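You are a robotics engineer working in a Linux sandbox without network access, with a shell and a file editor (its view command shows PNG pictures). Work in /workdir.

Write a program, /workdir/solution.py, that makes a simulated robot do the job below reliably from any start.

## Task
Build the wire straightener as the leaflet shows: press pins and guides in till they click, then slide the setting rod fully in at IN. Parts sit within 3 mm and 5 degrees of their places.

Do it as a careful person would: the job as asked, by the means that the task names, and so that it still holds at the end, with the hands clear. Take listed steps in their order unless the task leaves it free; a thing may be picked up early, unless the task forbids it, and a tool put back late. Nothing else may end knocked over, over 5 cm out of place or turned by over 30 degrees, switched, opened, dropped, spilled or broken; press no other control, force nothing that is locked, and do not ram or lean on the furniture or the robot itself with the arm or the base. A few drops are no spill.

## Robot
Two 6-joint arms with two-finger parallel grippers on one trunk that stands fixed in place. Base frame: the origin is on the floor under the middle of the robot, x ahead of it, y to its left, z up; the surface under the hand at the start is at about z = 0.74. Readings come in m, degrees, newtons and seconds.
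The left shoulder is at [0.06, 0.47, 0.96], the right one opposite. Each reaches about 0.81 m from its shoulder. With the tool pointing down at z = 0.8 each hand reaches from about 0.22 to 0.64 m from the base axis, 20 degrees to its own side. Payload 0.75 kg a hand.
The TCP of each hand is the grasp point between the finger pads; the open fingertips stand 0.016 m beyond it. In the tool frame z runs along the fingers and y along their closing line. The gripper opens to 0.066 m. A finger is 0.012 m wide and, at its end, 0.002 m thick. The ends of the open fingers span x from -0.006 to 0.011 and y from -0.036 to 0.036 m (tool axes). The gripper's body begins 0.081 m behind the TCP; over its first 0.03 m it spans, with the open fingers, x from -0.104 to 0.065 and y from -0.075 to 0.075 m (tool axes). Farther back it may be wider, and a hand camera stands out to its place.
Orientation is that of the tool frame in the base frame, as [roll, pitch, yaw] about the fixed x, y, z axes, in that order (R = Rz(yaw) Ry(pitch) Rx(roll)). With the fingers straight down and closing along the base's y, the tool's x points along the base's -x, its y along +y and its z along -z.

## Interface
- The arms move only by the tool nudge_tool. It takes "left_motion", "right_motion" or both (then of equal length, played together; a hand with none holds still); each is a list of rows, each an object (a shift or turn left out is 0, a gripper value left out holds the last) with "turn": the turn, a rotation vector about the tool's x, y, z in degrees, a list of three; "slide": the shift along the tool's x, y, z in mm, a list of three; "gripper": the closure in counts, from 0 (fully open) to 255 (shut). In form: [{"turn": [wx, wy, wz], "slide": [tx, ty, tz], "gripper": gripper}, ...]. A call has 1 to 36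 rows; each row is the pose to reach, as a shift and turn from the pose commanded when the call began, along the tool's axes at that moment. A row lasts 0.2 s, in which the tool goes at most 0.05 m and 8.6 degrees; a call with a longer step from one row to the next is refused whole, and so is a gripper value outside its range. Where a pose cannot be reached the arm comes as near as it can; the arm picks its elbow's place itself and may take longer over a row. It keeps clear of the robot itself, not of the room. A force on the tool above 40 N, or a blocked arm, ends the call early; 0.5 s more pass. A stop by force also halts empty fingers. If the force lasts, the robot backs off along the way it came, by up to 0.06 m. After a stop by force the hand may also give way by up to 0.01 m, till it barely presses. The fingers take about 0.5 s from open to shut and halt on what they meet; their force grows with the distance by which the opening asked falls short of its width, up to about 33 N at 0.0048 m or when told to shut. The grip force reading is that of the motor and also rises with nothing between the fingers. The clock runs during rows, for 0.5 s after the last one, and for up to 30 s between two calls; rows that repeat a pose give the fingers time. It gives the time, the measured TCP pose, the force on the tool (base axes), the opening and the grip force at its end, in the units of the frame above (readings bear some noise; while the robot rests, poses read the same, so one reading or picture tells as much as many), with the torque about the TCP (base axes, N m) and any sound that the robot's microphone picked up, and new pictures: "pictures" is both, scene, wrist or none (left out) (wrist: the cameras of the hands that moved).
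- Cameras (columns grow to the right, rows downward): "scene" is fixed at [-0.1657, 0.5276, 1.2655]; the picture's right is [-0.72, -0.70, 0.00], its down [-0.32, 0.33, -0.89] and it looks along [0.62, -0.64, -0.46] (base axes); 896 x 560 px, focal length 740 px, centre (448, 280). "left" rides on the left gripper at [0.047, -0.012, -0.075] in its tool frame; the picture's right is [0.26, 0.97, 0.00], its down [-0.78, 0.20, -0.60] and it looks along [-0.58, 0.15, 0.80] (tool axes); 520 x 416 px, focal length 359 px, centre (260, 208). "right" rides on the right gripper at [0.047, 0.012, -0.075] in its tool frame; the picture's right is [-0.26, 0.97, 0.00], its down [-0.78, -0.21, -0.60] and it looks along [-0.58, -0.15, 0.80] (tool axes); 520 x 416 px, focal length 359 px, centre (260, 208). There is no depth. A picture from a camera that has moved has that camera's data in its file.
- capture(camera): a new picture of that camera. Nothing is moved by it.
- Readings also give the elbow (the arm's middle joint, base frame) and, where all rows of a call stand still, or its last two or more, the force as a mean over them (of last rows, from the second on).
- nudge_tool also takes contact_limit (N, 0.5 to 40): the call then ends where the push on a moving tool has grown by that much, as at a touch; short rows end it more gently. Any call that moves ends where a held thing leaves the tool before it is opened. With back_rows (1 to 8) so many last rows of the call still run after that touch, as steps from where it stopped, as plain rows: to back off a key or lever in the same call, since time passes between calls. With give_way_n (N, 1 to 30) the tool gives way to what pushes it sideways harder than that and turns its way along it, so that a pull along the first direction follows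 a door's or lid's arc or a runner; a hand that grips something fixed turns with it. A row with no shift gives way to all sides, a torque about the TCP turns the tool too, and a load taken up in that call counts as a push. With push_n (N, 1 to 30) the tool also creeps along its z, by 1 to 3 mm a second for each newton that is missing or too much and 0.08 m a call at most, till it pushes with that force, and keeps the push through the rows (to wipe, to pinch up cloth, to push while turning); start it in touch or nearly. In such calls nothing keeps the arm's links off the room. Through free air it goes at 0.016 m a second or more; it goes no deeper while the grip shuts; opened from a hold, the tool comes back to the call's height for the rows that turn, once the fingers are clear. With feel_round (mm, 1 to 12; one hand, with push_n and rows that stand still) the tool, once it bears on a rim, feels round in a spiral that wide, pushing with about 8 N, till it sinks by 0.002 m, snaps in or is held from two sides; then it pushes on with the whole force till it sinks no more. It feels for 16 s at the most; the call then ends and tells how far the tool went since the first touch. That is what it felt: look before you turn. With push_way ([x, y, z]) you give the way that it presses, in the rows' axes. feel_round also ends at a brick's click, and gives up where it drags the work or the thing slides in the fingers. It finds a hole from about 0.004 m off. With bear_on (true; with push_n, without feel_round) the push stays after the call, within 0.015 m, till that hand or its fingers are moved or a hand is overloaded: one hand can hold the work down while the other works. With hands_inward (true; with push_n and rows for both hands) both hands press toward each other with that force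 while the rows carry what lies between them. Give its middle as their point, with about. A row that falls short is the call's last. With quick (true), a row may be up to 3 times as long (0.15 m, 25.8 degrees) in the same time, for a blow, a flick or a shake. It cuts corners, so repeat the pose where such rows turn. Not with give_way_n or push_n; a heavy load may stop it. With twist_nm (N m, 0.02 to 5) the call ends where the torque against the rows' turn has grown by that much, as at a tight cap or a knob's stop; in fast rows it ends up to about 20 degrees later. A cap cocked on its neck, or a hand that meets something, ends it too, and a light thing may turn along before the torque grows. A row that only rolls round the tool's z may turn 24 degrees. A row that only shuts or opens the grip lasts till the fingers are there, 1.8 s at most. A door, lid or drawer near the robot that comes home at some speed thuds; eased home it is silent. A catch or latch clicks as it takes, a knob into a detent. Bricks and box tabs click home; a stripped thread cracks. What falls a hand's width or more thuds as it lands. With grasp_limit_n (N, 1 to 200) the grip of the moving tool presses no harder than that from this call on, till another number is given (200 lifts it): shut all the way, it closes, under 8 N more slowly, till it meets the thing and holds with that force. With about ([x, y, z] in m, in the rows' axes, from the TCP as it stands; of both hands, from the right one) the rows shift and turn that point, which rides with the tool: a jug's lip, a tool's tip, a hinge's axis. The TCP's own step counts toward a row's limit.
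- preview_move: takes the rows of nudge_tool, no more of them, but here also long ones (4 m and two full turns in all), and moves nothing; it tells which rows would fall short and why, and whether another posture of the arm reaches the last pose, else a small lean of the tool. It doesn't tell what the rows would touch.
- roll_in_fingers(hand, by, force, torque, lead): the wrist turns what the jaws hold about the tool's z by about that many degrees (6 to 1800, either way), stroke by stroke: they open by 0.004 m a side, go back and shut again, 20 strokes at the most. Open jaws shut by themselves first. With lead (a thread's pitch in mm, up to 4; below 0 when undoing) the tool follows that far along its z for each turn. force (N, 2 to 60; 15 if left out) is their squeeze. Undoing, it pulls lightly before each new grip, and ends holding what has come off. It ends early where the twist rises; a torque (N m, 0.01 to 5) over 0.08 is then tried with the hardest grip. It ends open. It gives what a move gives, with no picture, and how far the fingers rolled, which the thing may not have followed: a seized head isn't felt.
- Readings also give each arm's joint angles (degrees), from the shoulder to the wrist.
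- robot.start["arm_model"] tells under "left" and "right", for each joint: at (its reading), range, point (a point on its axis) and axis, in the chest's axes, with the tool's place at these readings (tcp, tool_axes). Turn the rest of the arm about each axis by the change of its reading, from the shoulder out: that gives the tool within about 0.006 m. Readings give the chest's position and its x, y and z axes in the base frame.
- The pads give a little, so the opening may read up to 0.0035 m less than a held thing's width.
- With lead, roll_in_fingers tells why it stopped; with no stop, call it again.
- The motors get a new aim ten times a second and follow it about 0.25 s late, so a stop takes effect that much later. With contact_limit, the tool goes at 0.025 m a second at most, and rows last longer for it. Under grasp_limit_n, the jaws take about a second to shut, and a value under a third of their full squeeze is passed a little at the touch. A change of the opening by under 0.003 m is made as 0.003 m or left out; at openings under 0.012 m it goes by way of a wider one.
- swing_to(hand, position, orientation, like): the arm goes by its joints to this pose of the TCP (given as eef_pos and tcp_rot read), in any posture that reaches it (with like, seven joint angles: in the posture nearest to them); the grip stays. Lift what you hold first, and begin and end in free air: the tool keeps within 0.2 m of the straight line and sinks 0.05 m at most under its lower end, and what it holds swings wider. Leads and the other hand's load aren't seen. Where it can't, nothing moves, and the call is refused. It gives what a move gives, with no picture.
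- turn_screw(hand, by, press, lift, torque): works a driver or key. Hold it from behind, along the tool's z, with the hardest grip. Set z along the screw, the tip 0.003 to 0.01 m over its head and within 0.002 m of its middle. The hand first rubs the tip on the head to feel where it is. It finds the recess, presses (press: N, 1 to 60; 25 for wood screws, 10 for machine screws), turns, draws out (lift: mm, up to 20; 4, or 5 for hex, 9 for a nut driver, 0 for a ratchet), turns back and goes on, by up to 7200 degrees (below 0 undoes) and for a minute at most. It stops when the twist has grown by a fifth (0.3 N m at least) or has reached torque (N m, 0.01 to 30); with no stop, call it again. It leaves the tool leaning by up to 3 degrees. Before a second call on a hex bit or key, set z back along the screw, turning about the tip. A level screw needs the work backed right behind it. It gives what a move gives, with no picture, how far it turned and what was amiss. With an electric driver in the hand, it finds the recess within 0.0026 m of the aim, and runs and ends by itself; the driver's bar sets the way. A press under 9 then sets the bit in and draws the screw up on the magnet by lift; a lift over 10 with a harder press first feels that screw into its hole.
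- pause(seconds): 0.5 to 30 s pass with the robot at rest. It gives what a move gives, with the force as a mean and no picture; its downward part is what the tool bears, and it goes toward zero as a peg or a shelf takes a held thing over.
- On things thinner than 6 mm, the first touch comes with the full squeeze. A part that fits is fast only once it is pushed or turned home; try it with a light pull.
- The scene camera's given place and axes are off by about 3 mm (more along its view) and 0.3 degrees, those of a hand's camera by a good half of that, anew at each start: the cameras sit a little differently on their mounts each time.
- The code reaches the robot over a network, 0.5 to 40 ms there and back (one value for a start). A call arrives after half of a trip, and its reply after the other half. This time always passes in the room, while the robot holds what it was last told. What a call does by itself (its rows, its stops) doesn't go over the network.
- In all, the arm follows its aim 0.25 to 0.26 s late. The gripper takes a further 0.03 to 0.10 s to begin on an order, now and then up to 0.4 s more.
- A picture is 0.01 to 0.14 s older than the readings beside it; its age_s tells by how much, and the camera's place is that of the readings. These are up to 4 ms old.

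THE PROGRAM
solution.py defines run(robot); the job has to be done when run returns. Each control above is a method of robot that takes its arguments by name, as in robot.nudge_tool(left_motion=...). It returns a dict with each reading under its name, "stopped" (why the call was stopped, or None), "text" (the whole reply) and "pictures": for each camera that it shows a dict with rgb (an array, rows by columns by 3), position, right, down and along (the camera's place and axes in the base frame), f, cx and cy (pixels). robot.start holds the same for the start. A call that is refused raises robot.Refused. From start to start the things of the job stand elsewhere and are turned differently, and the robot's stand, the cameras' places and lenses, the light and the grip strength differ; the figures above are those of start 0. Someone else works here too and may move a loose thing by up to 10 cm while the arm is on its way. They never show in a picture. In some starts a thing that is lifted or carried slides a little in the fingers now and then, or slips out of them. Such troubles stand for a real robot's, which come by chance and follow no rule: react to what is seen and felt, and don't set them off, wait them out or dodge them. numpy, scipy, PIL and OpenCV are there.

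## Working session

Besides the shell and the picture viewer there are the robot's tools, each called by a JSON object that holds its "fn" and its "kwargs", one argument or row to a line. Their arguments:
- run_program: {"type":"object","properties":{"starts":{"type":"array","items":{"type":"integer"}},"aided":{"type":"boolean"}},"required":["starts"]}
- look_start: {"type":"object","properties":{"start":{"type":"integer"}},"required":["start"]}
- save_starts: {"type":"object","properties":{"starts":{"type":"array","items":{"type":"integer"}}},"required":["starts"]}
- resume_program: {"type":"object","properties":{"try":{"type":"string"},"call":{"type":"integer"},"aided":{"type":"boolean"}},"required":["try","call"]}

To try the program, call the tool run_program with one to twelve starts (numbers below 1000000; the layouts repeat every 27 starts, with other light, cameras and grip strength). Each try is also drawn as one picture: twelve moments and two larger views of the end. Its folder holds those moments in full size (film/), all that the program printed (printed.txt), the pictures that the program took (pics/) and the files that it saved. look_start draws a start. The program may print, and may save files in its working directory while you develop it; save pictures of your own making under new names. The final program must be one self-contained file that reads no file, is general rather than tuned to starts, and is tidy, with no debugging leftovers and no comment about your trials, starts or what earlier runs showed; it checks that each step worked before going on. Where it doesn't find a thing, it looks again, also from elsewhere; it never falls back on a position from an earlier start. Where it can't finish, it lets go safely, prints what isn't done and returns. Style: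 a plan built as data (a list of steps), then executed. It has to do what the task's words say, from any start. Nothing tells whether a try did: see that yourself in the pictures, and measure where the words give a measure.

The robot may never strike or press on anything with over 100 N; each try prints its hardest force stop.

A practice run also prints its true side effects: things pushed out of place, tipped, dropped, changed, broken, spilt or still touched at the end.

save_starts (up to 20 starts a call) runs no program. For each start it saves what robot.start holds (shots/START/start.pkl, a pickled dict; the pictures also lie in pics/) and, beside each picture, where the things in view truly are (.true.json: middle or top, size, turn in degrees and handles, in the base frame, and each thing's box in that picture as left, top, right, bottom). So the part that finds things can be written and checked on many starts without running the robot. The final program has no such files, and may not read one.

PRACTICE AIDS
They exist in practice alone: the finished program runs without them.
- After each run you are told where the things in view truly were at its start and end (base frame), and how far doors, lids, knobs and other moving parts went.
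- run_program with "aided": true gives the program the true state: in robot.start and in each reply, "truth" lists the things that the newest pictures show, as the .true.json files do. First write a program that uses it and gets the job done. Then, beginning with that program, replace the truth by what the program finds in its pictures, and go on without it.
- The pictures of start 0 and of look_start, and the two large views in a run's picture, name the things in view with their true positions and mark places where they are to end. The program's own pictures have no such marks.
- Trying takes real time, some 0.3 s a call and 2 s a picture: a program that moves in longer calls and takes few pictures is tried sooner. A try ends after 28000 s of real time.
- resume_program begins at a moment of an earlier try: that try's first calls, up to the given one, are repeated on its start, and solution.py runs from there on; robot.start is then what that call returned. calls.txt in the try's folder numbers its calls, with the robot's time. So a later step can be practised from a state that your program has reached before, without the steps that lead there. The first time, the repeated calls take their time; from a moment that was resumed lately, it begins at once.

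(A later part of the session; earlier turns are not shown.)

```bash
cd /workdir; cat src/d_calib.py src/e_models.py
```

```text
# ------------------------------------------------------------------ calibration

TRAY_TOP = BENCH + 16.0
TRAY_SIZES = ((150.0, 66.0), (124.0, 66.0))
PIN_SOCKETS = [(62.0 * i, 33.0 * j) for i, j in ((0.5, 1), (-0.5, 1), (-1.5, 1), (-0.5, -1), (-1.5, -1))]
TRAY_MARKS = (
    np.vstack([circle(60 * i, 33 * j, 0, 19.23 if (i % 2 == 0) == (j > 0) else 10.18, 24)
               for i in range(-2, 3) for j in (-1, 1)]),
    np.vstack([circle(x, y, 0, 13.2, 24) for x, y in PIN_SOCKETS]
              + [rectangle(62 * i, 33 * j, 0, 11.3, 8.25, 4) for i, j in ((1.5, 1), (0.5, -1))]))


def find_trays(views):
    """Places (x, y, yaw) of the two kit trays from their marks, or None."""
    plan = Plan((200.0, 750.0), (-560.0, 560.0), 2.5, 170.0)
    plane = plan.points(TRAY_TOP)
    lines = np.max([sample(view.marks, view.project(plane)) for view in views], 0)
    lines = blur(np.minimum(lines, 0.4), 1.0)
    lines -= blur(lines, 3.5)
    matches = [plan.match(lines, marks[::2], np.arange(-40.0, 40.1, 2.0)) for marks in TRAY_MARKS]
    if min(score for score, _ in matches) < 0.015:
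        return None
    return np.array([place for _, place in matches])


class Calibration:
    """Fits joint zeros, arm feet, camera mounts and tray places to sightings of the marks."""

    SPREAD = np.concatenate([ERROR_SPREAD, ERROR_SPREAD, [3, 3, 3, 0.3, 0.3, 0.3], [4, 4, 2] * 2])

    def __init__(self, arms, scene_pose, trays):
        self.arms, self.given_scene, self.rough_trays = arms, scene_pose, trays
        self.values = np.zeros(len(self.SPREAD))
        self.covariance = np.diag(self.SPREAD ** 2.0)
        self.sightings = {}

    def tray_poses(self, values=None):
        values = self.values if values is None else values
        places = self.rough_trays + values[..., 42:].reshape(values.shape[:-1] + (2, 3))
        return flat_pose(places[..., 0], places[..., 1], TRAY_TOP, places[..., 2])

    def scene_pose(self, values=None):
        return self.given_scene @ twist((self.values if values is None else values)[..., 36:42])

    def camera(self, view, values):
        if view.arm is None:
            return self.scene_pose(values)
        first = 18 * self.arms.index(view.arm)
        return view.arm.camera(view.joints, values[..., first:first + 18])

    def mark_points(self, values):
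        trays = self.tray_poses(values)
        pairs = [posed(trays[..., k, :, :], marks) for k, marks in enumerate(TRAY_MARKS)]
        return tuple(np.concatenate(arrays, -2) for arrays in zip(*pairs))

    def sight(self, view, values, reach):
        """The marks found within `reach` pixels of where these values put them."""
        pixels, normals = view.normals(*self.mark_points(values), self.camera(view, values))
        offsets = np.arange(-reach, reach + 0.1, 0.5)
        profiles = sample(view.marks, pixels[:, None] + offsets[:, None] * normals[:, None])
        offset, height = crest(cv2.GaussianBlur(profiles, (7, 1), 1.5), offsets)
        found = height > 0.15
        return found, (pixels + offset[:, None] * normals)[found], normals[found]

    def misfit(self, sightings, values):
        points = self.mark_points(values)[0]
        return np.concatenate([
            ((view.project(points[..., found, :], self.camera(view, values)) - pixels) * normals).sum(-1)
            for view, (found, pixels, normals) in sightings.items()], -1)

    def add(self, view):
        """Finds the marks in a new picture, within what is still uncertain, and refits."""
        root = 2.0 * np.linalg.cholesky(self.covariance)
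        draws = np.random.default_rng(0).normal(size=(1500, len(self.values))) * 0.6
        draws[:300] *= np.linspace(0, 1, 300)[:, None]
        guesses = self.values + draws @ root.T
        points = self.mark_points(self.values)[0][::2]
        scores = sample(blur(view.marks, 3.0), view.project(points, self.camera(view, guesses))).sum(1)
        best, sighting = 40, None
        for draw in draws[np.argsort(-scores)[:4]]:
            for reach in (10, 6, 3, 2.5):
                seen = {view: self.sight(view, self.values + root @ draw, reach)}
                draw, _, misfit = solve(lambda rows: self.misfit(seen, self.values + rows @ root.T),
                                        np.ones(len(draw)), draw, reach / 5, 2)
            if (abs(misfit) < 0.5).sum() > best:
                best, sighting = (abs(misfit) < 0.5).sum(), seen
                start = self.values + root @ draw
        if sighting is not None:
            self.sightings.update(sighting)
            self.refit(start, 2)
        return sighting is not None

    def refit(self, start, rounds):
        self.values, self.covariance, misfit = solve(
            lambda rows: self.misfit(self.sightings, rows), self.SPREAD, start, 0.5, rounds)
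        for k, arm in enumerate(self.arms):
            arm.errors = self.values[18 * k:18 * k + 18]
        return misfit

    def polish(self, views):
        """Sights all pictures anew with the fitted values and gives them their true poses."""
        self.sightings = {view: self.sight(view, self.values, 2.5) for view in views}
        misfit = self.refit(self.values, 4)
        for view in views:
            view.pose = self.camera(view, self.values)
        return np.median(abs(misfit))



# ------------------------------------------------------------------ the things on the bench

def edged(edges, first, second, chamfer=0.0):
    """Edges with the normals of the two faces that meet there and the width of their chamfer."""
    columns = [np.broadcast_to(column, (len(edges), 3)) for column in (first, second)]
    return np.hstack([edges, *columns, np.full((len(edges), 1), chamfer)])


def rim(radius, z, side, end, chamfer=0.0, count=24):
    """A round edge between a wall (facing out: 1, in: -1) and an end (up: 1, down: -1)."""
    edges = circle(0, 0, z, radius, count)
    return edged(edges, side * edges[:, :3] * [1, 1, 0] / radius, end * UP, chamfer)


def drawn(edges, normal=UP):
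    """Edges that lie within one face."""
    return edged(edges, normal, normal)


def block(half, step, chamfer=0.0):
    """The twelve edges of a block about the origin."""
    axes, edges = np.eye(3), []
    for k in range(3):
        along, count = axes[k] * (half[k] - chamfer), max(2, round(2 * half[k] / step))
        for i, j in zip(*combinations((1, -1), (1, -1))):
            first, second = i * axes[k - 1], j * axes[k - 2]
            middle = (first + second) * half
            edges.append(edged(line(middle - along, middle + along, count), first, second, chamfer))
    return np.vstack(edges)


def placed(pose, edges):
    result = edges.copy()
    result[:, :3] = carry(pose, edges[:, :3])
    result[:, 3:12] = (edges[:, 3:12].reshape(-1, 3) @ pose[:3, :3].T).reshape(-1, 9)
    return result


@dataclass(eq=False)
class Model:
    """What a kind of thing looks like and what room it takes."""
    name: str
    solids: list
    edges: np.ndarray
    barrels: tuple = ()   # radius, two heights and point count of each round wall about z
    paints: tuple = ()
    rests: tuple = ()     # ways to lie on a level top: height, tilt, roll, and the yaw that repeats it
    support: float = 0.5  # from which a fit to it counts
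    bore: tuple = ()      # radius and half length of a bore along z

    @cached_property
    def shape(self):
        return Shape(np.vstack([solid.corners for solid in self.solids]), self.solids)

    @cached_property
    def core(self):
        """Points just inside the material."""
        return (self.edges[:, :3] - 1.5 * (self.edges[:, 6:9] + self.edges[:, 9:12]))[::3]

    @cached_property
    def leanings(self):
        """Ways to lean on something, given like the rests."""
        tilts = {"pin": (35, 50, 65, 95, 110, 125, 145), "guide": range(22, 180, 22), "rod": (82, 94, 100)}
        return [(-carry(turn(Y, tilt) @ turn(Z, roll), self.shape.points)[:, Z].min(), tilt, roll, 360)
                for tilt in tilts.get(self.name, (15, 30, 45, 60, 75))
                for roll in ((0, 45, 90, 135) if self.name == "guide" else (0,))]

    def outline(self, eye):
        """Points and tangents of the edges that an eye in the model's frame sees."""
        corners, tangents, first, second = (self.edges[:, k:k + 3] for k in (0, 3, 6, 9))
        chamfer, rays = self.edges[:, 12], unit(eye - corners)
        on_first, on_second = (rays * first).sum(-1), (rays * second).sum(-1)
        on_chamfer = 0.7 * (on_first + on_second)
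        single = chamfer * on_chamfer < 0.004 * length(eye - corners)
        middle = np.where((on_first > 0) & (on_second > 0), 0.5, (on_first > 0) == (on_chamfer > 0))
        edges = []
        for share, chosen in ((middle[:, None], single & (np.maximum(on_first, on_second) > 0.12)),
                              (0.0, ~single), (1.0, ~single)):
            points = corners - chamfer[:, None] * (share * first + (1 - share) * second)
            edges.append(np.hstack([points, tangents, corners])[chosen])
        for radius, low, high, count in self.barrels:
            if length(eye[:2]) > radius + 0.2 * abs(eye[Z]):
                for side in (1, -1):
                    angle = np.arctan2(eye[Y], eye[X]) + side * np.arccos(radius / length(eye[:2]))
                    x, y = radius * np.cos(angle), radius * np.sin(angle)
                    contour = line((x, y, low), (x, y, high), count)
                    edges.append(np.hstack([contour, contour[:, :3]]))
        edges = np.vstack(edges)
        for solid in self.solids:
            edges = edges[~solid.hides(eye, edges[:, 6:], -0.3)]
        return np.vstack([edges[:, :6], self.far_rim(eye)]) if self.bore else edges[:, :6]

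    def far_rim(self, eye):
        """What the eye sees of the bore's far end by looking through it."""
        radius, half = self.bore
        far = circle(0, 0, -np.sign(eye[Z]) * half, radius, 20)
        near = far[:, :3] + (eye - far[:, :3]) * 2 * half / (abs(eye[Z]) + half)
        return far[length(near[:, :2]) < radius - 0.4]


def blocks(name, extents, step):
    """A model made of boxes."""
    edges = [placed(shift(*np.mean(extent, 1)), block(np.diff(extent)[:, 0] / 2, step)) for extent in extents]
    return Model(name, [box(*extent) for extent in extents], np.vstack(edges))


BUSH = Model("bush", [drum(8, (-10, 10))],
             np.vstack([rim(radius, 10 * end, side, end, chamfer, count) for end in (1, -1)
                        for radius, side, chamfer, count in ((8, 1, 0.75, 24), (5.15, -1, 0.7, 16))]),
             ((8, -9, 9, 8),), ("bronze", "orange"), ((10, 0, 0, 1), (8, 90, 0, 180)), 0.55, (5.15, 9.3))
ROLLER = Model("roller", [drum(17, (-7.5, 7.5), 24)],
               np.vstack([rim(radius, 7.5 * end, side, end, chamfer, count) for end in (1, -1)
                          for radius, side, chamfer, count in ((17, 1, 0.45, 36), (8.2, -1, 0.75, 20))]),
               ((17, 4, 7, 2), (17, -7, -4, 2)), ("plain",), ((7.5, 0, 0, 1), (17, 90, 0, 180)), 0.6, (8.2, 6.75))
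PIN = Model("pin", [drum(11, (10, 20)), drum(5, (-20, 10), 10)],
            np.vstack([rim(10.8, 20, 1, 1, 0.6, 28), rim(10.8, 10, 1, -1, 0.5, 28), rim(5, -20, 1, -1, 1.0, 12)]),
            ((10.8, 10.5, 19, 4), (5, -16, 9, 11)), ("plain",), ((8.8, 79, 0, 360), (8, 0, 0, 1), (20, 180, 0, 1)))
WIRE_HEIGHT = 4.4
GUIDE = Model("guide", [box((-6, 6), (-8.8, 8.8), (-13.2, 13.2))],
              np.vstack([block(np.array([6, 8.8, 13.2]), 2.6)] + [
                  placed(shift(x=6 * side, z=WIRE_HEIGHT) @ turn(Y, 90 * side), drawn(circle(0, 0, 0, 5.3, 24)))
                  for side in (1, -1)] + [
                  placed(turn(Z, yaw), drawn(line((x, -y, -4.5), (x, y, -4.5), 9), (1.0, 0.0, 0.0)))
                  for yaw, x, y in ((0, 6, 8.8), (90, 8.8, 6), (180, 6, 8.8), (270, 8.8, 6))]), (), ("brass",),
              ((6, 90, 0, 360), (13.2, 0, 0, 180), (8.8, 90, 90, 360), (13.2, 180, 0, 180)))
ROD_TIP = 193.0
ROD = Model("rod", [drum(6.5, (-15, 15))] + [drum(2, zs, 6) for zs in pairwise(np.linspace(-ROD_TIP, -15, 9))],
            np.vstack([rim(6.4, 15, 1, 1, 0.8, 20), rim(6.4, -15, 1, -1, 0.8, 20)]),
            ((6.4, -14, 14, 10), (2, -186, -16, 30)), ("red",), ((6.5, 88.5, 0, 360),), 0.45)

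ROW = 17.25
HOLES = [(-50.0, ROW), (-25.0, -ROW), (0.0, ROW), (25.0, -ROW), (50.0, ROW)]
SLOTS = (-79.0, 79.0)
BED_TOP = BENCH + 22.0
BED = Model("bed", [box((-90, 90), (-36, 36), (-22, 0))],
            np.vstack([placed(shift(z=-11), block(np.array([90, 36, 11]), 7.0, 0.5))]
                      + [drawn(circle(x, y, 0, 9.0, 20)) for x, y in HOLES]
                      + [drawn(rectangle(x, 0, 0, 7.1, 10.1, 3.5)) for x in SLOTS]), (), ("orange", "bronze"))
TRAYS = [blocks("tray", [((-x, x), (-y, y), (-16, 0))], 10.0) for x, y in TRAY_SIZES]
STAND = blocks("stand", [((-72, 72), (-24, 24), (0, 8)), ((53, 62), (-12, 12), (8, 32)),
                         ((-62, -53), (-12, 12), (8, 32))], 5.0)
STAND.paints = ("blue",)

# The bench from its near left corner, with the next station's tray, parts and leaflet.
STATION = blocks("station", [((50, 350), (-785, -653), (0, 16))], 14.0)
STATION.edges = np.vstack([STATION.edges, drawn(line((0, 0, 0), (420, 0, 0), 30)),
                           drawn(line((0, 0, 0), (0, -700, 0), 45))])
STATION.solids += [box((0, 900), (-1500, 0), (-200, 0)), box((58, 342), (-1100, -663), (16, 48)),
                   box((295, 350), (-778, -728), (16, 155)), box((385, 600), (-1200, -685), (0, 270))]
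LEAFLET = Model("leaflet",
                [Solid([[x, y, z] for y in (-210, 210) for x, z in ((0, 0), (0, 4.5), (146, 262.5), (200, 0))])],
                placed(shift(z=4.5) @ turn(Y, 29.5), drawn(np.vstack(
                    [line((0, -210, 0), (0, 210, 0), 30)]
                    + [line((0, y, 0), (0, y, 150), 20) for y in (-210, 210)]), (-1.0, 0.0, 0.0))))


@dataclass(eq=False)
class Thing:
    model: Model
    pose: np.ndarray

    @property
    def place(self):
        return place_of(self.pose)

    @property
    def solids(self):
        return [solid.at(self.pose) for solid in self.model.solids]


@dataclass
class Assembly:
    """Things that stand fixed to each other and are fitted to pictures as one."""
    members: list

    def outline(self, eye):
        solids = [(thing, solid) for thing in self.members for solid in thing.solids]
        edges = []
        for thing in self.members:
            own = np.hstack(posed(thing.pose, thing.model.outline(carry(invert(thing.pose), eye[None])[0])))
            for owner, solid in solids:
                if owner is not thing:
                    own = own[~solid.hides(eye, own[:, :3], -0.3)]
            edges.append(own)
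        return np.vstack(edges)


def sighted(model, pose, view, others):
    """The model's edges that a view shows, in the model's frame."""
    edges = model.outline(carry(invert(pose), view.eye[None])[0])
    return edges[view.shows(carry(pose, edges[:, :3]), others)]


def agreement(view, poses, edges, slack):
    """How well the picture's edges run within `slack` mm of a model's, summed for each pose."""
    scale = view.focal / length(view.eye - place_of(poses[0]))
    return view.agreement(*view.normals(*posed(poses, edges)), slack * scale).sum(-1)


@dataclass
class Fit:
    pose: np.ndarray
    support: float   # the share of the edges in view that were found
    count: int       # how many edge points were in view

    @property
    def merit(self):
        return (self.support - 0.3) * np.sqrt(self.count)


def fit(model, pose, views, spread, others=(), axes=None, draws=0):
    """The pose near a given one at which the model's edges lie on those of the pictures.

    `spread` tells how far the pose may be off, along and about `axes` (the base axes if left out).
    """
    pivot = shift(*place_of(pose))
    if axes is not None:
        pivot[:3, :3] = axes[:3, :3]
    spread = np.maximum(spread, 1e-3)
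    known = {}

    def poses(rows):
        return pivot @ twist(rows) @ invert(pivot) @ pose

    def edges_at(x):
        if not known or abs((x - known["at"]) * [1, 1, 1, 0.5, 0.5, 0.5]).max() > 1.5:
            edges = {view: sighted(model, poses(x), view, others) for view in views}
            known.update(at=x, edges={view: seen for view, seen in edges.items() if len(seen) >= 6})
        return known["edges"]

    def misfit(rows):
        moves = poses(rows)
        return np.concatenate([((view.project(carry(moves, points)) - pixels) * normals).sum(-1)
                               for view, points, pixels, normals in matches], -1)

    starts = np.zeros((1, 6))
    edges = edges_at(starts[0])
    if not edges:
        return Fit(pose, 0.0, 0)
    if draws:
        noise = np.random.default_rng(0).normal(size=(draws, 6))
        noise[0] = 0.0
        for narrowing, kept in ((1.0, 6), (0.35, 4), (0.12, 2)):
            guesses = (starts[:, None] + narrowing * spread * noise[:draws // len(starts)]).reshape(-1, 6)
            scores = sum(agreement(view, poses(guesses), seen[::1 + len(seen) // 50], 0.5 * narrowing * spread[:3].max())
                         for view, seen in edges.items())
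            starts = guesses[np.argsort(-scores)[:kept]]
            edges = edges_at(starts[0]) or edges
    best = Fit(pose, 0.0, 0)
    for x in starts:
        for reach in (4.0, 2.5, 1.5):
            edges = edges_at(x)
            matches = []
            for view, seen in edges.items():
                pixels, normals = view.normals(*posed(poses(x), seen))
                offset, clarity = view.edge_search(pixels, normals, reach)
                found = clarity > 0.25
                matches.append((view, seen[found, :3], (pixels + offset[:, None] * normals)[found], normals[found]))
            if not matches:
                break
            x, _, left = solve(misfit, spread, x, 0.3 + reach / 4, 2)
        else:
            count = sum(map(len, edges.values()))
            support = np.exp(-0.5 * left ** 2).sum() / count
            if support > best.support:
                best = Fit(poses(x), support, count)
    return best


def fit_part(model, pose, views, spread, others=(), axes=None, draws=0):
    """Like `fit`, and tries a guide end for end as well."""
    found = fit(model, pose, views, spread, others, axes, draws)
    if model is GUIDE:
        flipped = fit(model, found.pose @ turn(X, 180), views, spread, others, axes)
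        return flipped if flipped.merit > found.merit + 0.2 else found
    return found
```

```bash
cd /workdir; cat src/f_motion.py src/g_survey.py
```

```text
# ------------------------------------------------------------------ motion

REST = np.array([0.0, 1.0, 0.35, 0.0, 0.1, 0.0])       # a joint rests this far past its command
DRAG = np.array([0.13, 0.8, 0.35, 0.22, 0.22, 0.25])   # and trails by this much when it moves
STIFFNESS = np.array([1.5, 4.7, 5.0, 0.175, 2.0, 0.18])    # N m per degree
MOST_TRIM = np.maximum(1.5 / STIFFNESS, 0.5)
SHOULDER = np.eye(6)[1]
ROW_SHIFT, ROW_TURN, CALL_ROWS = 48.0, 8.3, 36


def strides(poses):
    """The share of the longest allowed row that each step between poses takes."""
    steps = untwist(invert(poses[:-1]) @ poses[1:])
    return np.maximum(length(steps[:, :3]) / ROW_SHIFT, length(steps[:, 3:]) / ROW_TURN)


def resampled(path, places):
    """Postures at fractional places along a list of postures."""
    return np.stack([np.interp(places, np.arange(len(path)), column) for column in np.transpose(path)], -1)


def densely(path, count=12):
    return resampled(path, np.linspace(0, len(path) - 1, count * (len(path) - 1) + 1))


class Rig:
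    """The robot's controls, driven by joint angles with their sag and friction allowed for."""

    def __init__(self, robot):
        self.robot = robot
        self.arms = [Arm(hand, robot.start) for hand in ("left", "right")]
        self.working = self.arms[0]   # the arm that moved last
        self.clicks = 0
        self.note(robot.start)

    def note(self, reply):
        self.reply = reply
        self.clicks += "snap" in reply.get("text", "")
        for arm in self.arms:
            arm.joints = arm.nominal_joints(read_pose(reply, arm.hand))
            arm.opening = 1000.0 * reply[arm.hand + "_gripper_width"]
        return reply

    def call(self, control, **arguments):
        try:
            return self.note(control(**arguments))
        except self.robot.Refused as refusal:
            raise Setback(str(refusal)) from refusal

    def swing(self, arm, q):
        """Goes through free air to a posture, which also makes the command known again."""
        pose = arm.nominal(q - REST)
        angles = Rotation.from_matrix(pose[:3, :3]).as_euler("xyz", degrees=True)
        self.call(self.robot.swing_to, hand=arm.hand, position=(place_of(pose) / 1000.0).tolist(),
                  orientation=angles.tolist(), like=np.insert(q - REST, 2, 0.0).tolist())
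        arm.command, arm.sure = q - REST, True

    def play(self, arm, commands, opening=None, picture=False):
        """Sends joint commands, one to a row."""
        self.working = arm
        for first in range(0, len(commands), CALL_ROWS):
            chunk = commands[first:first + CALL_ROWS]
            steps = untwist(invert(arm.nominal(arm.command)) @ arm.nominal(chunk))
            rows = [{"slide": step[:3].tolist(), "turn": step[3:].tolist()} for step in steps]
            if opening is not None:
                for row in rows:
                    row["gripper"] = int(round(255 * np.clip(1 - opening / OPEN, 0, 1)))
            pictures = "wrist" if picture and first + CALL_ROWS >= len(commands) else "none"
            reply = self.call(self.robot.nudge_tool, pictures=pictures, **{arm.hand + "_motion": rows})
            if reply["stopped"] or "out of reach" in reply["text"]:
                arm.command, arm.sure = arm.joints.copy(), False
                raise Setback(reply["stopped"] or "the %s arm fell short" % arm.hand)
            arm.command = chunk[-1].copy()
        return reply

    def steer(self, arm, commands, pace=1.0, rests=0, **options):
        """Plays a way of joint commands, starting and ending gently."""
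        if np.isnan(commands).any():
            raise Setback("out of reach")
        way = densely(np.vstack([arm.command, commands]), 8)
        along = np.concatenate([[0], np.cumsum(strides(arm.nominal(way)) + 1e-6)])
        count = int(np.ceil(along[-1] / (0.95 * pace) + 0.8))
        speeds = np.minimum(1.0, 0.6 * np.minimum(np.arange(count) + 1, count - np.arange(count)))
        places = np.interp(np.cumsum(speeds) / speeds.sum() * along[-1], along, np.arange(len(way)))
        return self.play(arm, resampled(way, np.append(places, [len(way)] * rests)), **options)

    def follow(self, arm, path, trim=0.0, **options):
        """Moves along a list of postures."""
        way = densely(np.vstack([arm.joints, path]), 4)
        direction = np.clip(np.diff(way, axis=0) * 4 / 0.3, -1, 1)
        return self.steer(arm, way[1:] - REST + DRAG * direction + trim, **options)

    def glide(self, arm, pose, pace=0.3, **options):
        """Moves the tool along a straight line."""
        start = arm.tool()
        path = arm.joints_for(start @ twist(np.linspace(0.25, 1, 4)[:, None] * untwist(invert(start) @ pose)))
        return self.follow(arm, path, pace=pace, **options)

    def track(self, arm, poses, trim=0.0):
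        """Glides from pose to pose, making up on each leg for what the last one missed; gives that trim."""
        for pose in poses:
            self.glide(arm, pose, 0.15, trim=trim)
            trim = np.clip(trim + 0.6 * (arm.joints_for(pose) - arm.joints), -MOST_TRIM, MOST_TRIM)
            log('    track', (invert(pose) @ arm.tool() @ shift(3, 0, 10))[:3, 3] - [3, 0, 10], trim, self.reply[arm.hand + '_ft_force'])  #DBG
        return trim

    def creep(self, arm, change):
        """Turns joints by small angles, first taking up the play that their friction leaves."""
        lag, edge = arm.joints - arm.command - REST, -DRAG * np.sign(change)
        step = np.where(lag * edge > 0, change, change + lag - 0.7 * edge)
        self.steer(arm, arm.command + np.where(change == 0, 0.0, step))

    def settle(self, arm, pose, point, tolerance, rounds=4):
        """Corrects till a point of the tool is within a tolerance of its goal; gives the miss in tool axes."""
        for left in range(rounds, -1, -1):
            miss = carry(invert(pose), arm.point(point)[None])[0] - point
            log('    settle', miss)  #DBG
            if not left or (abs(miss) < tolerance).all() or length(miss) > 9.0:
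                return miss
            change = arm.joints_for(pose) - arm.joints
            self.creep(arm, change * (abs(change) * np.maximum(length(arm.speeds(point).T), 0.5) > 0.4))

    def hover(self, arm, pose, point):
        """Goes to the posture for a pose, with the shoulder holding a point of the tool a little above it."""
        q = arm.joints_for(pose)
        q[1] += 10.0 / arm.speeds(point)[Z, 1]
        self.follow(arm, q[None], pace=0.15)

    def aim(self, arm, pose, point, tolerance):
        """Brings a hovering point of the tool onto the arc along which the shoulder lowers it to its goal."""
        for _ in range(12):
            speeds = arm.speeds(point)
            arc = speeds[:, 1] / speeds[Z, 1]
            miss = carry(pose, point[None])[0] - arm.point(point)
            level, aside = (speeds - np.outer(arc, speeds[Z]))[:2], (miss - arc * miss[Z])[:2]
            change = (arm.joints_for(pose) - arm.joints) * (1 - SHOULDER)
            log('    aim', aside, '%.1f %.1f' % (miss[Z], abs(change).max()))  #DBG
            if miss[Z] > -1.8:
                change = SHOULDER * (5.0 + miss[Z]) / speeds[Z, 1]
            elif length(aside) > 2.5 or abs(change).max() > 1.8:
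                change[1] = max(0.0, 4.0 + miss[Z] - speeds[Z] @ change) / speeds[Z, 1]
            elif length(aside) > tolerance:
                effort, change = np.array([3, 0, 3, 1, 1]), np.zeros(6)
                pair = min(([3, 4], [0, 4], [2, 3], [0, 2]),
                           key=lambda pair: length(np.linalg.lstsq(level[:, pair], aside)[0] * effort[pair]))
                change[pair] = np.linalg.lstsq(level[:, pair], aside)[0]
            else:
                return
            self.creep(arm, change * (abs(change) * np.maximum(length(speeds.T), 1.0) > 0.25))

    def sink(self, arm, point, height):
        """Lowers a point of the tool by the shoulder alone, till it is down to a height or bears lightly."""
        command = arm.joints - REST
        command[1] = max(command[1], arm.command[1])
        for _ in range(18):
            self.play(arm, command + np.outer([0.11, 0.22], SHOULDER))
            command = arm.command
            log('    sink %.1f lag %.2f' % (arm.point(point)[Z] - height, command[1] + REST[1] - DRAG[1] - arm.joints[1]))  #DBG
            if arm.point(point)[Z] < height or command[1] + REST[1] - DRAG[1] - arm.joints[1] > 0.2:
                break

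    def push(self, arm, pose, point, force):
        """Presses down with a point of the tool, which is held up at about the given pose."""
        q, lower = arm.joints_for(moved(pose, np.outer([0, -8], UP)))
        torques = -force * arm.speeds(point)[Z] * np.degrees(0.001)
        self.steer(arm, q - REST + torques / STIFFNESS + 0.8 * DRAG * np.clip((lower - q) / 0.4, -1, 1), pace=0.2)

    def bear_down(self, arm, pose, point, depth, forces):
        """Takes a point of the tool straight down from a pose, harder as it stalls; gives how far it sank.

        Ends at the depth, at a click, or where the point slides off to one side.
        """
        start, clicks, forces = carry(pose, point[None])[0], self.clicks, list(forces)
        gone = arm.point(point) - start
        while forces and 0.5 - gone[Z] < depth and length(gone[:2]) < 6.0 and self.clicks == clicks:
            self.push(arm, moved(pose, max(gone[Z] - 3.0, -depth) * UP), point, forces[0])
            before, gone = gone, arm.point(point) - start
            log('    bear', forces[0], gone, self.reply[arm.hand + '_ft_force'])  #DBG
            if before[Z] - gone[Z] < 0.8:
                forces.pop(0)
        return -gone[Z]

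    def relax(self, arm):
        """Takes the strain out of the joints, so that the hand stays put when it lets go."""
        self.steer(arm, arm.joints - REST + 0.3 * DRAG * SHOULDER)

    def grip(self, arm, opening):
        """Opens or shuts the fingers and waits for them."""
        if abs(arm.opening - opening) > 1.5:
            self.play(arm, arm.command[None], opening)

    def capture(self, camera):
        reply = self.robot.capture(camera=camera)
        self.clicks += "snap" in reply.get("text", "")
        return reply

    def hand_view(self, arm, reply=None):
        """The picture of a hand's camera, from a reply or taken anew."""
        reply = reply or self.capture(arm.hand)
        return self.framed(View(reply["pictures"][arm.hand], arm.camera(), arm))

    def scene_view(self, pose, reply=None):
        reply = reply or self.capture("scene")
        return self.framed(View(reply["pictures"]["scene"], pose))

    def framed(self, view):
        for arm in self.arms:
            solids = arm.solids()
            view.blockers += solids[:4] if arm is view.arm else solids
        return view


# ------------------------------------------------------------------ ways and viewpoints

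PARKED = np.array([8.0, -8.0, 108.0, 0.0, 80.0, 0.0])


def parked(arm):
    return abs(arm.joints - PARKED).max() < 5.0


def raised(arm, q, lift, aside=0.0):
    """The posture with the tool higher and a little nearer to the shoulder."""
    pose = arm.tool(q)
    inward = unit((arm.shoulder - place_of(pose)) * [1, 1, 0])
    higher = arm.joints_for(moved(pose, lift * (UP + 0.3 * inward + aside * np.cross(UP, inward))))
    higher[4] = min(higher[4], max(q[4], 95.0))   # bent further, the hand may meet the forearm
    return higher


def ways(arm, goal):
    """Lists of postures that end at the goal, the straightest first, each with the room it should have."""
    ends = arm.joints, goal
    yield [goal], 14.0
    for lift in (25, 60, 100, 150):
        first, last = (raised(arm, q, lift) for q in ends)
        yield [first, last, goal], 14.0
        yield [first, raised(arm, sum(ends) / 2, 1.5 * lift + 30), last, goal], 14.0
    for lift, aside, other_side in product((60, 25, 120), (0.0, -0.4, 0.4), (0.0, -0.4, 0.4)):
        first, last = raised(arm, arm.joints, lift, aside), raised(arm, goal, lift, other_side)
        high = [np.append(raised(arm, q, 150.0)[:3], [q[3], min(q[4], 70.0), q[5]]) for q in ends]
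        yield [first, *high, last, goal], 8.0
        yield [first, PARKED, last, goal], 8.0


def route(arm, goal, obstacles, load=None):
    """Postures that lead to the goal through free air, or None."""
    def gaps(postures):
        poses = arm.tool(postures)
        gap = arm.gaps(poses, arm.opening, obstacles)
        return gap if load is None else np.minimum(gap, load.gaps(poses, obstacles))

    ends = gaps(np.array([arm.joints, goal]))
    for path, room in ways(arm, goal):
        way = densely(np.vstack([arm.joints, path]))
        fine = arm.can_take(way, -5.0)
        if (arm.leeway(np.array(path))[:-1] > -4).all() and fine[fine.argmax():].all():
            travelled = np.concatenate([[0], np.cumsum(strides(arm.tool(way)))]) * ROW_SHIFT
            near_ends = ends[:, None] - 14.0 / room + room / 100 * np.array([travelled, travelled[-1] - travelled])
            if (gaps(way) >= np.minimum(room, near_ends.min(0))).all():
    return None


def viewpoints(arm, target, distance, obstacles, elevations=(45, 60, 75)):
    """Postures from which the hand's camera looks at a point."""
    azimuth, elevation, roll = combinations(np.arange(0, 360, 20), elevations, np.arange(0, 360, 20))
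    cameras = shift(*target) @ turn(Z, azimuth) @ turn(Y, 90 + elevation) @ turn(Z, roll) @ shift(z=-distance)
    tools = cameras @ invert(arm.lens())
    q = arm.joints_for(tools)
    fine = arm.can_take(q, 4.0)
    fine[fine] = arm.gaps(tools[fine], OPEN, obstacles) > 12.0
    return q[fine]
```

```bash
cd /workdir; cat src/h_find.py src/k_eyes.py
```

```text
# ------------------------------------------------------------------ finding things

TRUNK = box((-200, 183), (-700, 700), (600, 858))   # the robot keeps its hands out of here
KIT = {ROD: 1, BUSH: 5, GUIDE: 2, ROLLER: 5, PIN: 5}
LYING, LEANING = (1.5, 1.5, 0.3, 0.7, 0.7, 4), (1.5, 1.5, 1.5, 7, 7, 5)   # spreads about a first guess


def best_views(views, point, others, count):
    """The nearest, steepest views that show a point."""
    probes = point + lattice((-8, 8), (-8, 8), (4,))
    views = sorted(views, key=lambda view: length(view.eye - point) / view.focal / (0.6 + unit(view.eye - point)[Z]))
    return list(islice((view for view in views if view.shows(probes, others).sum() >= 3), count))


@cache
def sketch(model, direction):
    """Some of a small model's edges as seen from a direction, and how many each stands for."""
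    edges = model.outline(250.0 * unit(np.array(direction, float)))
    thinning = 1 + len(edges) // 40
    return edges[::thinning], thinning


def scan(model, poses, offsets, views, slack):
    """How well the model's edges agree with the views at each pose, shifted by each offset."""
    total, count = 0.0, 0
    middle = place_of(poses).mean(0)
    for view in views:
        eyes = carry(invert(poses), view.eye[None])[:, 0]
        sketches = [sketch(model, tuple(direction)) for direction in np.rint(6 * unit(eyes))]
        points, tangents = map(np.vstack, zip(*(posed(pose, edges) for pose, (edges, _) in zip(poses, sketches))))
        pixels, normals = (array.astype(np.float32) for array in view.normals(points, tangents))
        shifts = (view.project(middle + offsets) - view.project(middle[None])).astype(np.float32)
        sizes, weights = np.array([(len(edges), thinning) for edges, thinning in sketches]).T
        scores = view.agreement(pixels + shifts[:, None], normals, slack * view.focal / length(view.eye - middle))
        total += np.add.reduceat(scores, np.cumsum(sizes) - sizes, axis=1) * weights
        count += sizes * weights
    return ((total - 0.1 * count) / np.sqrt(count)).T


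def painted(seen, model):
    """How much the paints seen in several views are a model's; other foreign ones count a little."""
    worth = np.array([0] + [1.0 if paint in model.paints else 0.0 if paint in ("bench", "blue") else 0.25
                            for paint in PAINTS], np.float32)
    return worth[seen].sum(0) / ((seen > 0).sum(0, np.float32) + 1.0)


def square(reach, step):
    steps = np.arange(-(reach // step), reach // step + 1) * step
    return lattice(steps, steps, [0])


class Scene:
    """What stands and lies where."""

    def __init__(self, trays):
        self.trays = [Thing(model, pose) for model, pose in zip(TRAYS, trays)]
        self.middle = place_of(trays).mean(0) * [1, 1, 0] + BENCH * UP
        self.station = self.leaflet = self.stand = self.bed = None
        self.loose = []
        self.fitted = {}      # seat -> the part that stands in it
        self.seated = set()   # the seats whose part is at home

    def work(self):
        """The bed with what stands in it."""
        return [self.bed, *self.fitted.values()]

    def things(self):
        known = self.trays + [self.station, self.leaflet, self.stand] + self.work() + self.loose
        return [thing for thing in known if thing is not None]

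    def firm(self):
        """The bed with the parts whose place in it is certain."""
        return [self.bed, *(thing for seat, thing in self.fitted.items() if seat in self.seated)]

    def assembly(self):
        return Assembly([Thing(thing.model, invert(self.bed.pose) @ thing.pose) for thing in self.firm()])

    def put(self, seat, height):
        """Notes how far from home the part in a seat stands; None if it is at home."""
        self.fitted[seat].pose = self.bed.pose @ seat.pose @ shift(z=height or 0.0)
        self.seated = self.seated | {seat} if height is None else self.seated - {seat}

    def move_bed(self, pose):
        """Puts the bed, level on the bench, and its parts at another place on the map."""
        motion = flat_pose(*place_of(pose)[:2], BED_TOP, heading(pose[:3, X])) @ invert(self.bed.pose)
        for thing in self.work():
            thing.pose = motion @ thing.pose

    def forget(self, thing):
        self.loose = [other for other in self.loose if other is not thing]
        self.fitted = {seat: other for seat, other in self.fitted.items() if other is not thing}
        self.seated &= set(self.fitted)

    def solids(self, *without):
        return [solid for thing in self.things() if thing not in without for solid in thing.solids] + [TRUNK]

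    def near(self, point, reach, *without):
        return [solid for solid in self.solids(*without) if solid.distance(point) < reach]

    def ground(self, points):
        """The height of the top that a part would lie on at each point."""
        heights = np.full(points.shape[:-1], BENCH)
        for thing in self.trays + [self.stand, self.bed]:
            if thing is not None:
                top = thing.solids[0].corners[:, Z].max()
                over = thing.solids[0].distance(points * [1, 1, 0] + (top - 1) * UP) < 0
                heights[over] = np.maximum(heights[over], top)
        return heights

    def ours(self, points, margin):
        """Which points lie over this station's part of the bench, by a margin."""
        level = points * [1, 1, 0] + BENCH * UP
        x, y, _ = np.moveaxis(carry(invert(self.station.pose), level), -1, 0)
        return ((x > margin) & (x < 500 - margin) & (y < -margin) & (y > -650 + max(margin, 0))
                & (self.leaflet.solids[0].distance(level) > max(margin, 3.0)))

    def find_furniture(self, model, views, offset, reach, yaws):
        """The bench or the leaflet, which stand somewhere about the trays."""
        poses, offsets = flat_pose(*(self.middle + offset), yaws), square(reach, 5.0)
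        others = self.solids()
        scores = np.zeros((len(poses), len(offsets)))
        for view in views:
            edges = sighted(model, poses[len(poses) // 2], view, others)[::2]
            for score, pose in zip(scores, poses):
                points, tangents = posed(pose, edges)
                score += view.agreement(view.project(points + offsets[:, None]),
                                        view.normals(points, tangents)[1], 6.0).sum(-1)
        i, j = np.unravel_index(scores.argmax(), scores.shape)
        found = fit(model, moved(poses[i], offsets[j]), views, (4, 4, 0, 0, 0, 1), others, draws=300)
        return Thing(model, found.pose) if found.support > 0.4 else None

    def find_block(self, model, views, z, looks=None):
        """The bed or the rod's stand, by its paint and by its outline, or that of `looks`."""
        plan = Plan(self.middle[X] + np.array([-170, 170]), self.middle[Y] + np.array([-260, 260]), 4.0, 110.0)
        corners = model.solids[0].corners
        points = plan.points(z + corners[:, Z].max())
        share = painted(np.array([view.paint_at(points) for view in views]), model)
        for tray in self.trays:
            share[tray.solids[0].distance(points * [1, 1, 0] + (BENCH + 8) * UP) < 4] = 0.0
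        half = corners.max(0)
        inside = lattice(np.linspace(-1, 1, 15) * (half[X] - 4), np.linspace(-1, 1, 5) * (half[Y] - 4), [0])
        around = rectangle(0, 0, 0, half[X] + 7, half[Y] + 7, 14)[:, :3]
        weights = np.concatenate([np.ones(len(inside)), -np.ones(len(around))])
        _, (x, y, yaw) = plan.match(share, np.vstack([inside, around]), np.arange(0.0, 180.0, 3.0), weights)
        others = self.near(np.array([x, y, BENCH]), 150.0, self.stand, *self.work())
        views = best_views(views, np.array([x, y, BED_TOP + 10]), others, 6)
        found = max((fit(looks or model, flat_pose(x, y, z, yaw + turned), views, (4, 4, 0, 0, 0, 2), others, draws=400)
                     for turned in (0, 180)), key=lambda found: found.merit)
        return Thing(model, found.pose) if found.support > 0.4 else None

    def find_rod(self, views):
        """Looks for the rod in the forks of its stand."""
        views = best_views(views, self.stand.place + 30.0 * UP, (), 8)
        found = max((fit(ROD, self.stand.pose @ flat_pose(0, 0, 30, yaw) @ shift(x=96) @ turn(Y, 90), views,
                         (6, 0.5, 0.3, 0, 0.1, 0.3), self.stand.solids, self.stand.pose, 300) for yaw in (0, 180)),
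                    key=lambda found: found.merit)
        handle = painted(np.array([view.paint_at(carry(found.pose, ROD.core)) for view in views]), ROD)
        if found.support > ROD.support and handle.mean() > 0.4:
            self.loose.append(Thing(ROD, found.pose))

    def refind_bed(self, views):
        """Looks for the bed with its parts, first where it was; tells whether it was seen."""
        others = self.solids(*self.firm())
        found = fit(self.assembly(), self.bed.pose, best_views(views, self.bed.place + 30.0 * UP, others, 4),
                    (6, 6, 0.5, 0.1, 0.1, 3), others, draws=1500)
        log('  refind bed', untwist(invert(self.bed.pose) @ found.pose), '%.2f %d' % (found.support, found.count))  #DBG
        bed = found if found.support > 0.5 else self.find_block(BED, views, BED_TOP, self.assembly())
        if bed:
            self.move_bed(bed.pose)
        return bed is not None

    def weed(self, views):
        """Strikes loose parts off the map that the pictures show not to be there."""
        for thing in self.loose:
            others = self.near(thing.place, 120.0, thing)
            found = fit(thing.model, thing.pose, best_views(views, thing.place, others, 3), LYING, others, draws=120)
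            if found.count > 60 and found.support < thing.model.support - 0.12:
                log('  weeded', thing.model.name, thing.place, '%.2f %d' % (found.support, found.count))  #DBG
                self.forget(thing)

    def missing(self, model):
        return max(0, KIT[model] - sum(thing.model is model for thing in self.things()))


class Search:
    """Finds missing parts in the colours that nothing on the map accounts for."""

    def __init__(self, scene, views, middle, reach):
        self.scene, self.views = scene, views
        plan = Plan(middle[X] + np.array([-1, 1]) * min(reach, 280), middle[Y] + np.array([-reach, reach]), 3.0, 0)
        self.floor = plan.points(0.0)
        self.floor[..., Z] = scene.ground(self.floor)
        self.points = self.floor + np.array([6.0, 15.0, 26.0])[:, None, None, None] * UP
        self.open = scene.ours(self.floor, -5.0)
        self.seen = np.array([view.paint_at(self.points) for view in views])
        for view, seen in zip(views, self.seen):
            foreign = seen > PAINT_NUMBERS["blue"]
            behind = self.behind(view, self.points[foreign])
            seen[foreign] *= scene.ours(behind, 2.0) & ~scene.bed.solids[0].hides(view.eye, behind, 1.5)
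        for thing in scene.things():
            if thing.model in KIT:
                self.account_for(thing)

    @staticmethod
    def behind(view, points):
        """Where the rays through points meet the bench."""
        return view.eye + (points - view.eye) * (BENCH - view.eye[Z]) / (points - view.eye)[:, Z:]

    def account_for(self, thing):
        for solid in thing.solids:
            self.open &= solid.distance(self.floor * [1, 1, 0] + solid.centre[Z] * UP) > 4.0
            near = length(self.floor - solid.centre) < solid.radius + 45.0
            for view, seen in zip(self.views, self.seen):
                foreign = near & (seen > PAINT_NUMBERS["blue"])
                if foreign.any():
                    seen[foreign] *= ~solid.hides(view.eye, self.behind(view, self.points[foreign]), 2.5)

    def promise(self, model):
        """How much each place looks like a kind of part; the bed's top is worth a look last."""
        share = np.max([blur(layer, 1.2) for layer in painted(self.seen, model)], 0)
        return np.where(self.floor[..., Z] == BED_TOP, np.maximum(share, 0.22), share) * self.open

    def identify(self, models, point, leaning):
        """The kind and pose of a part near a point that best explain the pictures."""
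        others = self.scene.near(point, 70.0)
        views, offsets = best_views(self.views, point, others, 5), square(15, 3.0)
        grounds = np.unique(self.scene.ground(point + square(24, 8.0)))
        guesses = []
        for model in models if views else ():
            step = np.degrees(4.0 / max(length(model.shape.points).max(), 15.0))
            for (height, tilt, roll, period), ground in product(model.leanings if leaning else model.rests, grounds):
                yaws = np.linspace(0, period, int(np.ceil(period / step)), endpoint=False)
                poses = flat_pose(point[X], point[Y], ground + height, yaws) @ turn(Y, tilt) @ turn(Z, roll)
                scores = scan(model, poses, offsets, views[:3], 2.0)
                i, j = np.unravel_index(scores.argmax(), scores.shape)
                guesses.append((scores[i, j], model, moved(poses[i], offsets[j])))
        guesses.sort(key=lambda guess: -guess[0])
        best = None, Fit(None, 0.0, 0)
        for score, model, pose in guesses[:3 + leaning]:
            if score > max(0.8 * guesses[0][0], 1.0):
                found = fit_part(model, pose, views, LEANING if leaning else LYING, others, draws=120 + 200 * leaning)
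                colour = painted(np.array([view.paint_at(carry(found.pose, model.core)) for view in views]), model)
                if found.count > 60 and colour.mean() > 0.2 and found.merit > best[1].merit:
                    best = model, found
        return best

    def adopt(self, model, pose):
        rivals = [solid for thing in self.scene.things() if thing.model in KIT for solid in thing.solids]
        if self.scene.missing(model) > 0 and all(solid.distance(place_of(pose)) > 3.0 for solid in rivals):
            self.scene.loose.append(Thing(model, pose))
            self.account_for(self.scene.loose[-1])
            return True
        return False

    def run(self, patience=25):
        """Puts what it finds on the map, trying the most promising places first."""
        doubtful, promises = [], {}
        while len(doubtful) < patience:
            promises = promises or {model: self.promise(model) for model in KIT if self.scene.missing(model)}
            if not promises:
                break
            promise = np.max(list(promises.values()), 0) * self.open
            cell = np.unravel_index(promise.argmax(), promise.shape)
            if promise[cell] < 0.2:
                break
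            point = self.floor[cell] + 10.0 * UP
            self.open &= length(self.floor - self.floor[cell]) > 14.0
            models = [model for model in promises if promises[model][cell] > 0.6 * promise[cell]]
            model, found = self.identify(models, point, False)
            if promise[cell] > 0.55 and (model is None or found.support < model.support + 0.15):
                other, leaning = self.identify(models, point, True)
                if leaning.support > found.support + 0.07:
                    model, found = other, leaning
            log('   search',point,'%.2f'%promise[cell],model and model.name,'%.2f %d'%(found.support,found.count))  #DBG
            if model and found.support > model.support + 0.05 and self.adopt(model, found.pose):
                promises = {}
            else:
                doubtful.append((model, found))
        for model, found in sorted(doubtful, key=lambda pair: -pair[1].merit):
            if model and found.support > model.support:
                self.adopt(model, found.pose)


# ------------------------------------------------------------------ looking about

SURVEY = ((-110, 250), (10, 270), (130, 240), (140, 110), (130, -10),
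          (20, 60), (10, 170), (-110, 120), (-110, -10), (30, -80))   # ahead of and aside from the middle


class Explorer:
    """Moves the arms through free air, and makes and mends the map."""

    def __init__(self, robot):
        self.rig = Rig(robot)
        self.arms = self.rig.arms
        self.scene = self.calibration = None
        self.tints = {}
        self.unmapped = []   # room to keep out of while there is no map
        self.camera = given_camera(robot.start["pictures"]["scene"])
        self.first_views = ([self.rig.scene_view(self.camera, robot.start)]
                            + [self.look(arm, robot.start) for arm in self.arms])

    def other(self, arm):
        return self.arms[arm is self.arms[0]]

    def obstacles(self, arm):
        return (self.scene.solids() if self.scene else self.unmapped) + self.other(arm).solids()

    def travel(self, arm, goal, load=None, **options):
        """Goes to a posture by a free way."""
        if np.isnan(goal).any():
            raise Setback("out of reach")
        if not arm.sure:
            q, c = arm.joints, arm.command  #DBG
            with suppress(Setback):
                self.rig.swing(arm, arm.joints)
            log('    RESYNC lag', 10 * (q - c), 'moved', 10 * (arm.joints - q))  #DBG
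        path = route(arm, goal, self.obstacles(arm), load)
        if path is None:
            raise Setback("no free way for the %s arm" % arm.hand)
        return self.rig.follow(arm, path, **options)

    def travel_to_best(self, arm, postures, worth, obstacles, **options):
        """Goes to the best of some postures that has a free way; gives the reply, or None if none has."""
        for goal in postures[np.argsort(-worth)[:10]]:
            if route(arm, goal, obstacles) is not None:
                return self.travel(arm, goal, **options)
        return None

    def park(self, arm):
        if not parked(arm):
            self.travel(arm, PARKED)

    def look(self, arm, reply=None):
        view = self.rig.hand_view(arm, reply)
        view.tint = self.tints.get(arm, view.tint)
        return view

    def view_from(self, arm, goal, load=None):
        return self.look(arm, self.travel(arm, goal, load, picture=True, rests=1))

    def pictures_of(self, place, count):
        """Slanting pictures of a place on the bench from several sides, by the nearer hand."""
        arm = min(self.arms, key=lambda arm: length(arm.shoulder - place))
        self.park(self.other(arm))
        self.rig.grip(arm, OPEN)
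        target, obstacles, views = place * [1, 1, 0] + (BED_TOP + 10.0) * UP, self.obstacles(arm), []
        q = viewpoints(arm, target, 230.0, obstacles, (45, 60))
        for _ in range(count):
            apart = [angle_between(place_of(arm.camera(q)) - target, view.eye - target) for view in views]
            worth = np.min(apart + [np.full(len(q), 60.0)], 0) - abs(q - arm.joints).max(1) / 6.0
            reply = self.travel_to_best(arm, q, worth, obstacles, picture=True, rests=1)
            views += [self.look(arm, reply)] if reply else []
        return views

    def post(self, arm, points, postures):
        """Brings a hand's camera to watch points across the line of sight of the other hand at work there."""
        worker, middle = self.other(arm), points.mean(0)
        busy = [solid for q in postures for solid in worker.solids(q)]
        obstacles = self.obstacles(arm) + busy
        self.rig.grip(arm, OPEN)
        q = np.vstack([viewpoints(arm, middle, distance, obstacles, (25, 40, 55)) for distance in (180.0, 230.0, 290.0)])
        room = np.min([solid.distance(arm.forearm(q)).min(-1) - 30.0 for solid in busy], 0)
        room = np.minimum(room, arm.gaps(arm.tool(q), OPEN, busy, 45.0))
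        q, room = q[room > 25.0], room[room > 25.0]
        eyes = place_of(arm.camera(q))
        screens = worker.solids(postures[0]) + self.scene.near(middle, 200.0)
        shown = np.mean([~np.any([solid.hides(point, eyes) for solid in screens], 0) for point in points], 0)
        across = length(np.cross(unit(eyes - middle), unit(place_of(worker.camera(postures[0])) - middle)))
        worth = across * np.sqrt(shown) - length(eyes - middle) / 600 + room / 200 - abs(q - arm.joints).max(1) / 1000
        if len(q): k = worth.argmax(); log('  post across %.2f shown %.2f at %.0f room %.0f of %d' % (across[k], shown[k], length(eyes[k] - middle), room[k], len(q)))  #DBG
        self.travel_to_best(arm, q, worth, obstacles)

    def side_view(self, worker):
        """A picture by the hand that is posted to watch the other, else by the scene camera."""
        witness = self.other(worker)
        return self.rig.scene_view(self.calibration.scene_pose()) if parked(witness) else self.look(witness)

    def tour(self, middle):
        """Pictures of the whole bench from both hands, in postures unlike each other."""
        views = []
        for arm in self.arms:
            self.park(self.other(arm))
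            self.rig.grip(arm, OPEN)
            for ahead, aside in SURVEY:
                obstacles = self.obstacles(arm)
                q = viewpoints(arm, middle + [ahead, -arm.sign * aside, 10.0], 260.0, obstacles)
                unlike = [length(q[:, 3:] - view.joints[3:]) for view in views if view.arm is arm]
                worth = (np.min(unlike + [np.full(len(q), 70.0)], 0) / 60.0
                         - 2.0 * arm.camera(q)[:, Z, Z] - abs(q - arm.joints).max(1) / 120.0)
                reply = self.travel_to_best(arm, q, worth, obstacles, picture=True, rests=1)
                views += [self.look(arm, reply)] if reply else []
            self.park(arm)
        return views

    def survey(self):
        """Calibrates on the trays and maps the bench."""
        views = list(self.first_views)
        for aside in (0.0, -25.0, 15.0):
            for arm in self.arms:
                self.rig.swing(arm, PARKED + [aside, 0, 0, 0, 0, 0])
            views.append(self.rig.scene_view(self.camera))
            trays = find_trays([view for view in views if view.arm is None])
            if trays is not None:
                break
        else:
            raise Setback("the kit trays are not to be seen")
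        x, y, _ = middle = np.append(trays[:, :2].mean(0), BENCH)
        self.unmapped = [box((0, 1200), (-1200, 1200), (600, BENCH + 80)),
                         box((x + 190, 1200), (-1200, 1200), (BENCH, 1050)),
                         box((x - 110, 1200), (-1200, y - 330), (BENCH, BENCH + 150))]
        views += self.tour(middle)
        self.calibration = Calibration(self.arms, self.camera, trays)
        used = [view for view in views if self.calibration.add(view)]
        if self.calibration.polish(views) > 0.4 or min(
                sum(view.arm is arm for view in used) for arm in self.arms) < 4:
            raise Setback("the cameras could not be calibrated")
        self.scene = self.map_bench(views)

    def map_bench(self, views):
        scene = Scene(self.calibration.tray_poses())
        bare = scene.middle + lattice(np.arange(-160, 170, 12), np.arange(-110, 111, 12), [0])
        for camera in {view.arm for view in views}:
            hues = np.vstack([sample(view.hues, view.project(bare[view.shows(bare)]) / 2)
                              for view in views if view.arm is camera])
            tint = np.median(hues, 0)
            for _ in range(3):
                tint = np.median(hues[(abs(hues - tint) < [0.15, 0.04]).all(-1)], 0)
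            self.tints[camera] = tint
        for view in views:
            view.forget()
            view.tint = self.tints[view.arm]
        scene.station = scene.find_furniture(STATION, views, (-190, 305, 0), 55, np.arange(-3, 3.1, 1))
        scene.leaflet = scene.find_furniture(LEAFLET, views, (200, 0, 0), 110, np.arange(-9, 9.1, 1.5))
        scene.bed = scene.find_block(BED, views, BED_TOP)
        scene.stand = scene.find_block(STAND, views, BENCH)
        if None in (scene.station, scene.leaflet, scene.bed, scene.stand):
            raise Setback("the bench, the leaflet, the bed or the rod's stand is not to be seen")
        scene.find_rod(views)
        Search(scene, views, scene.middle, 400.0).run()
        return scene
```

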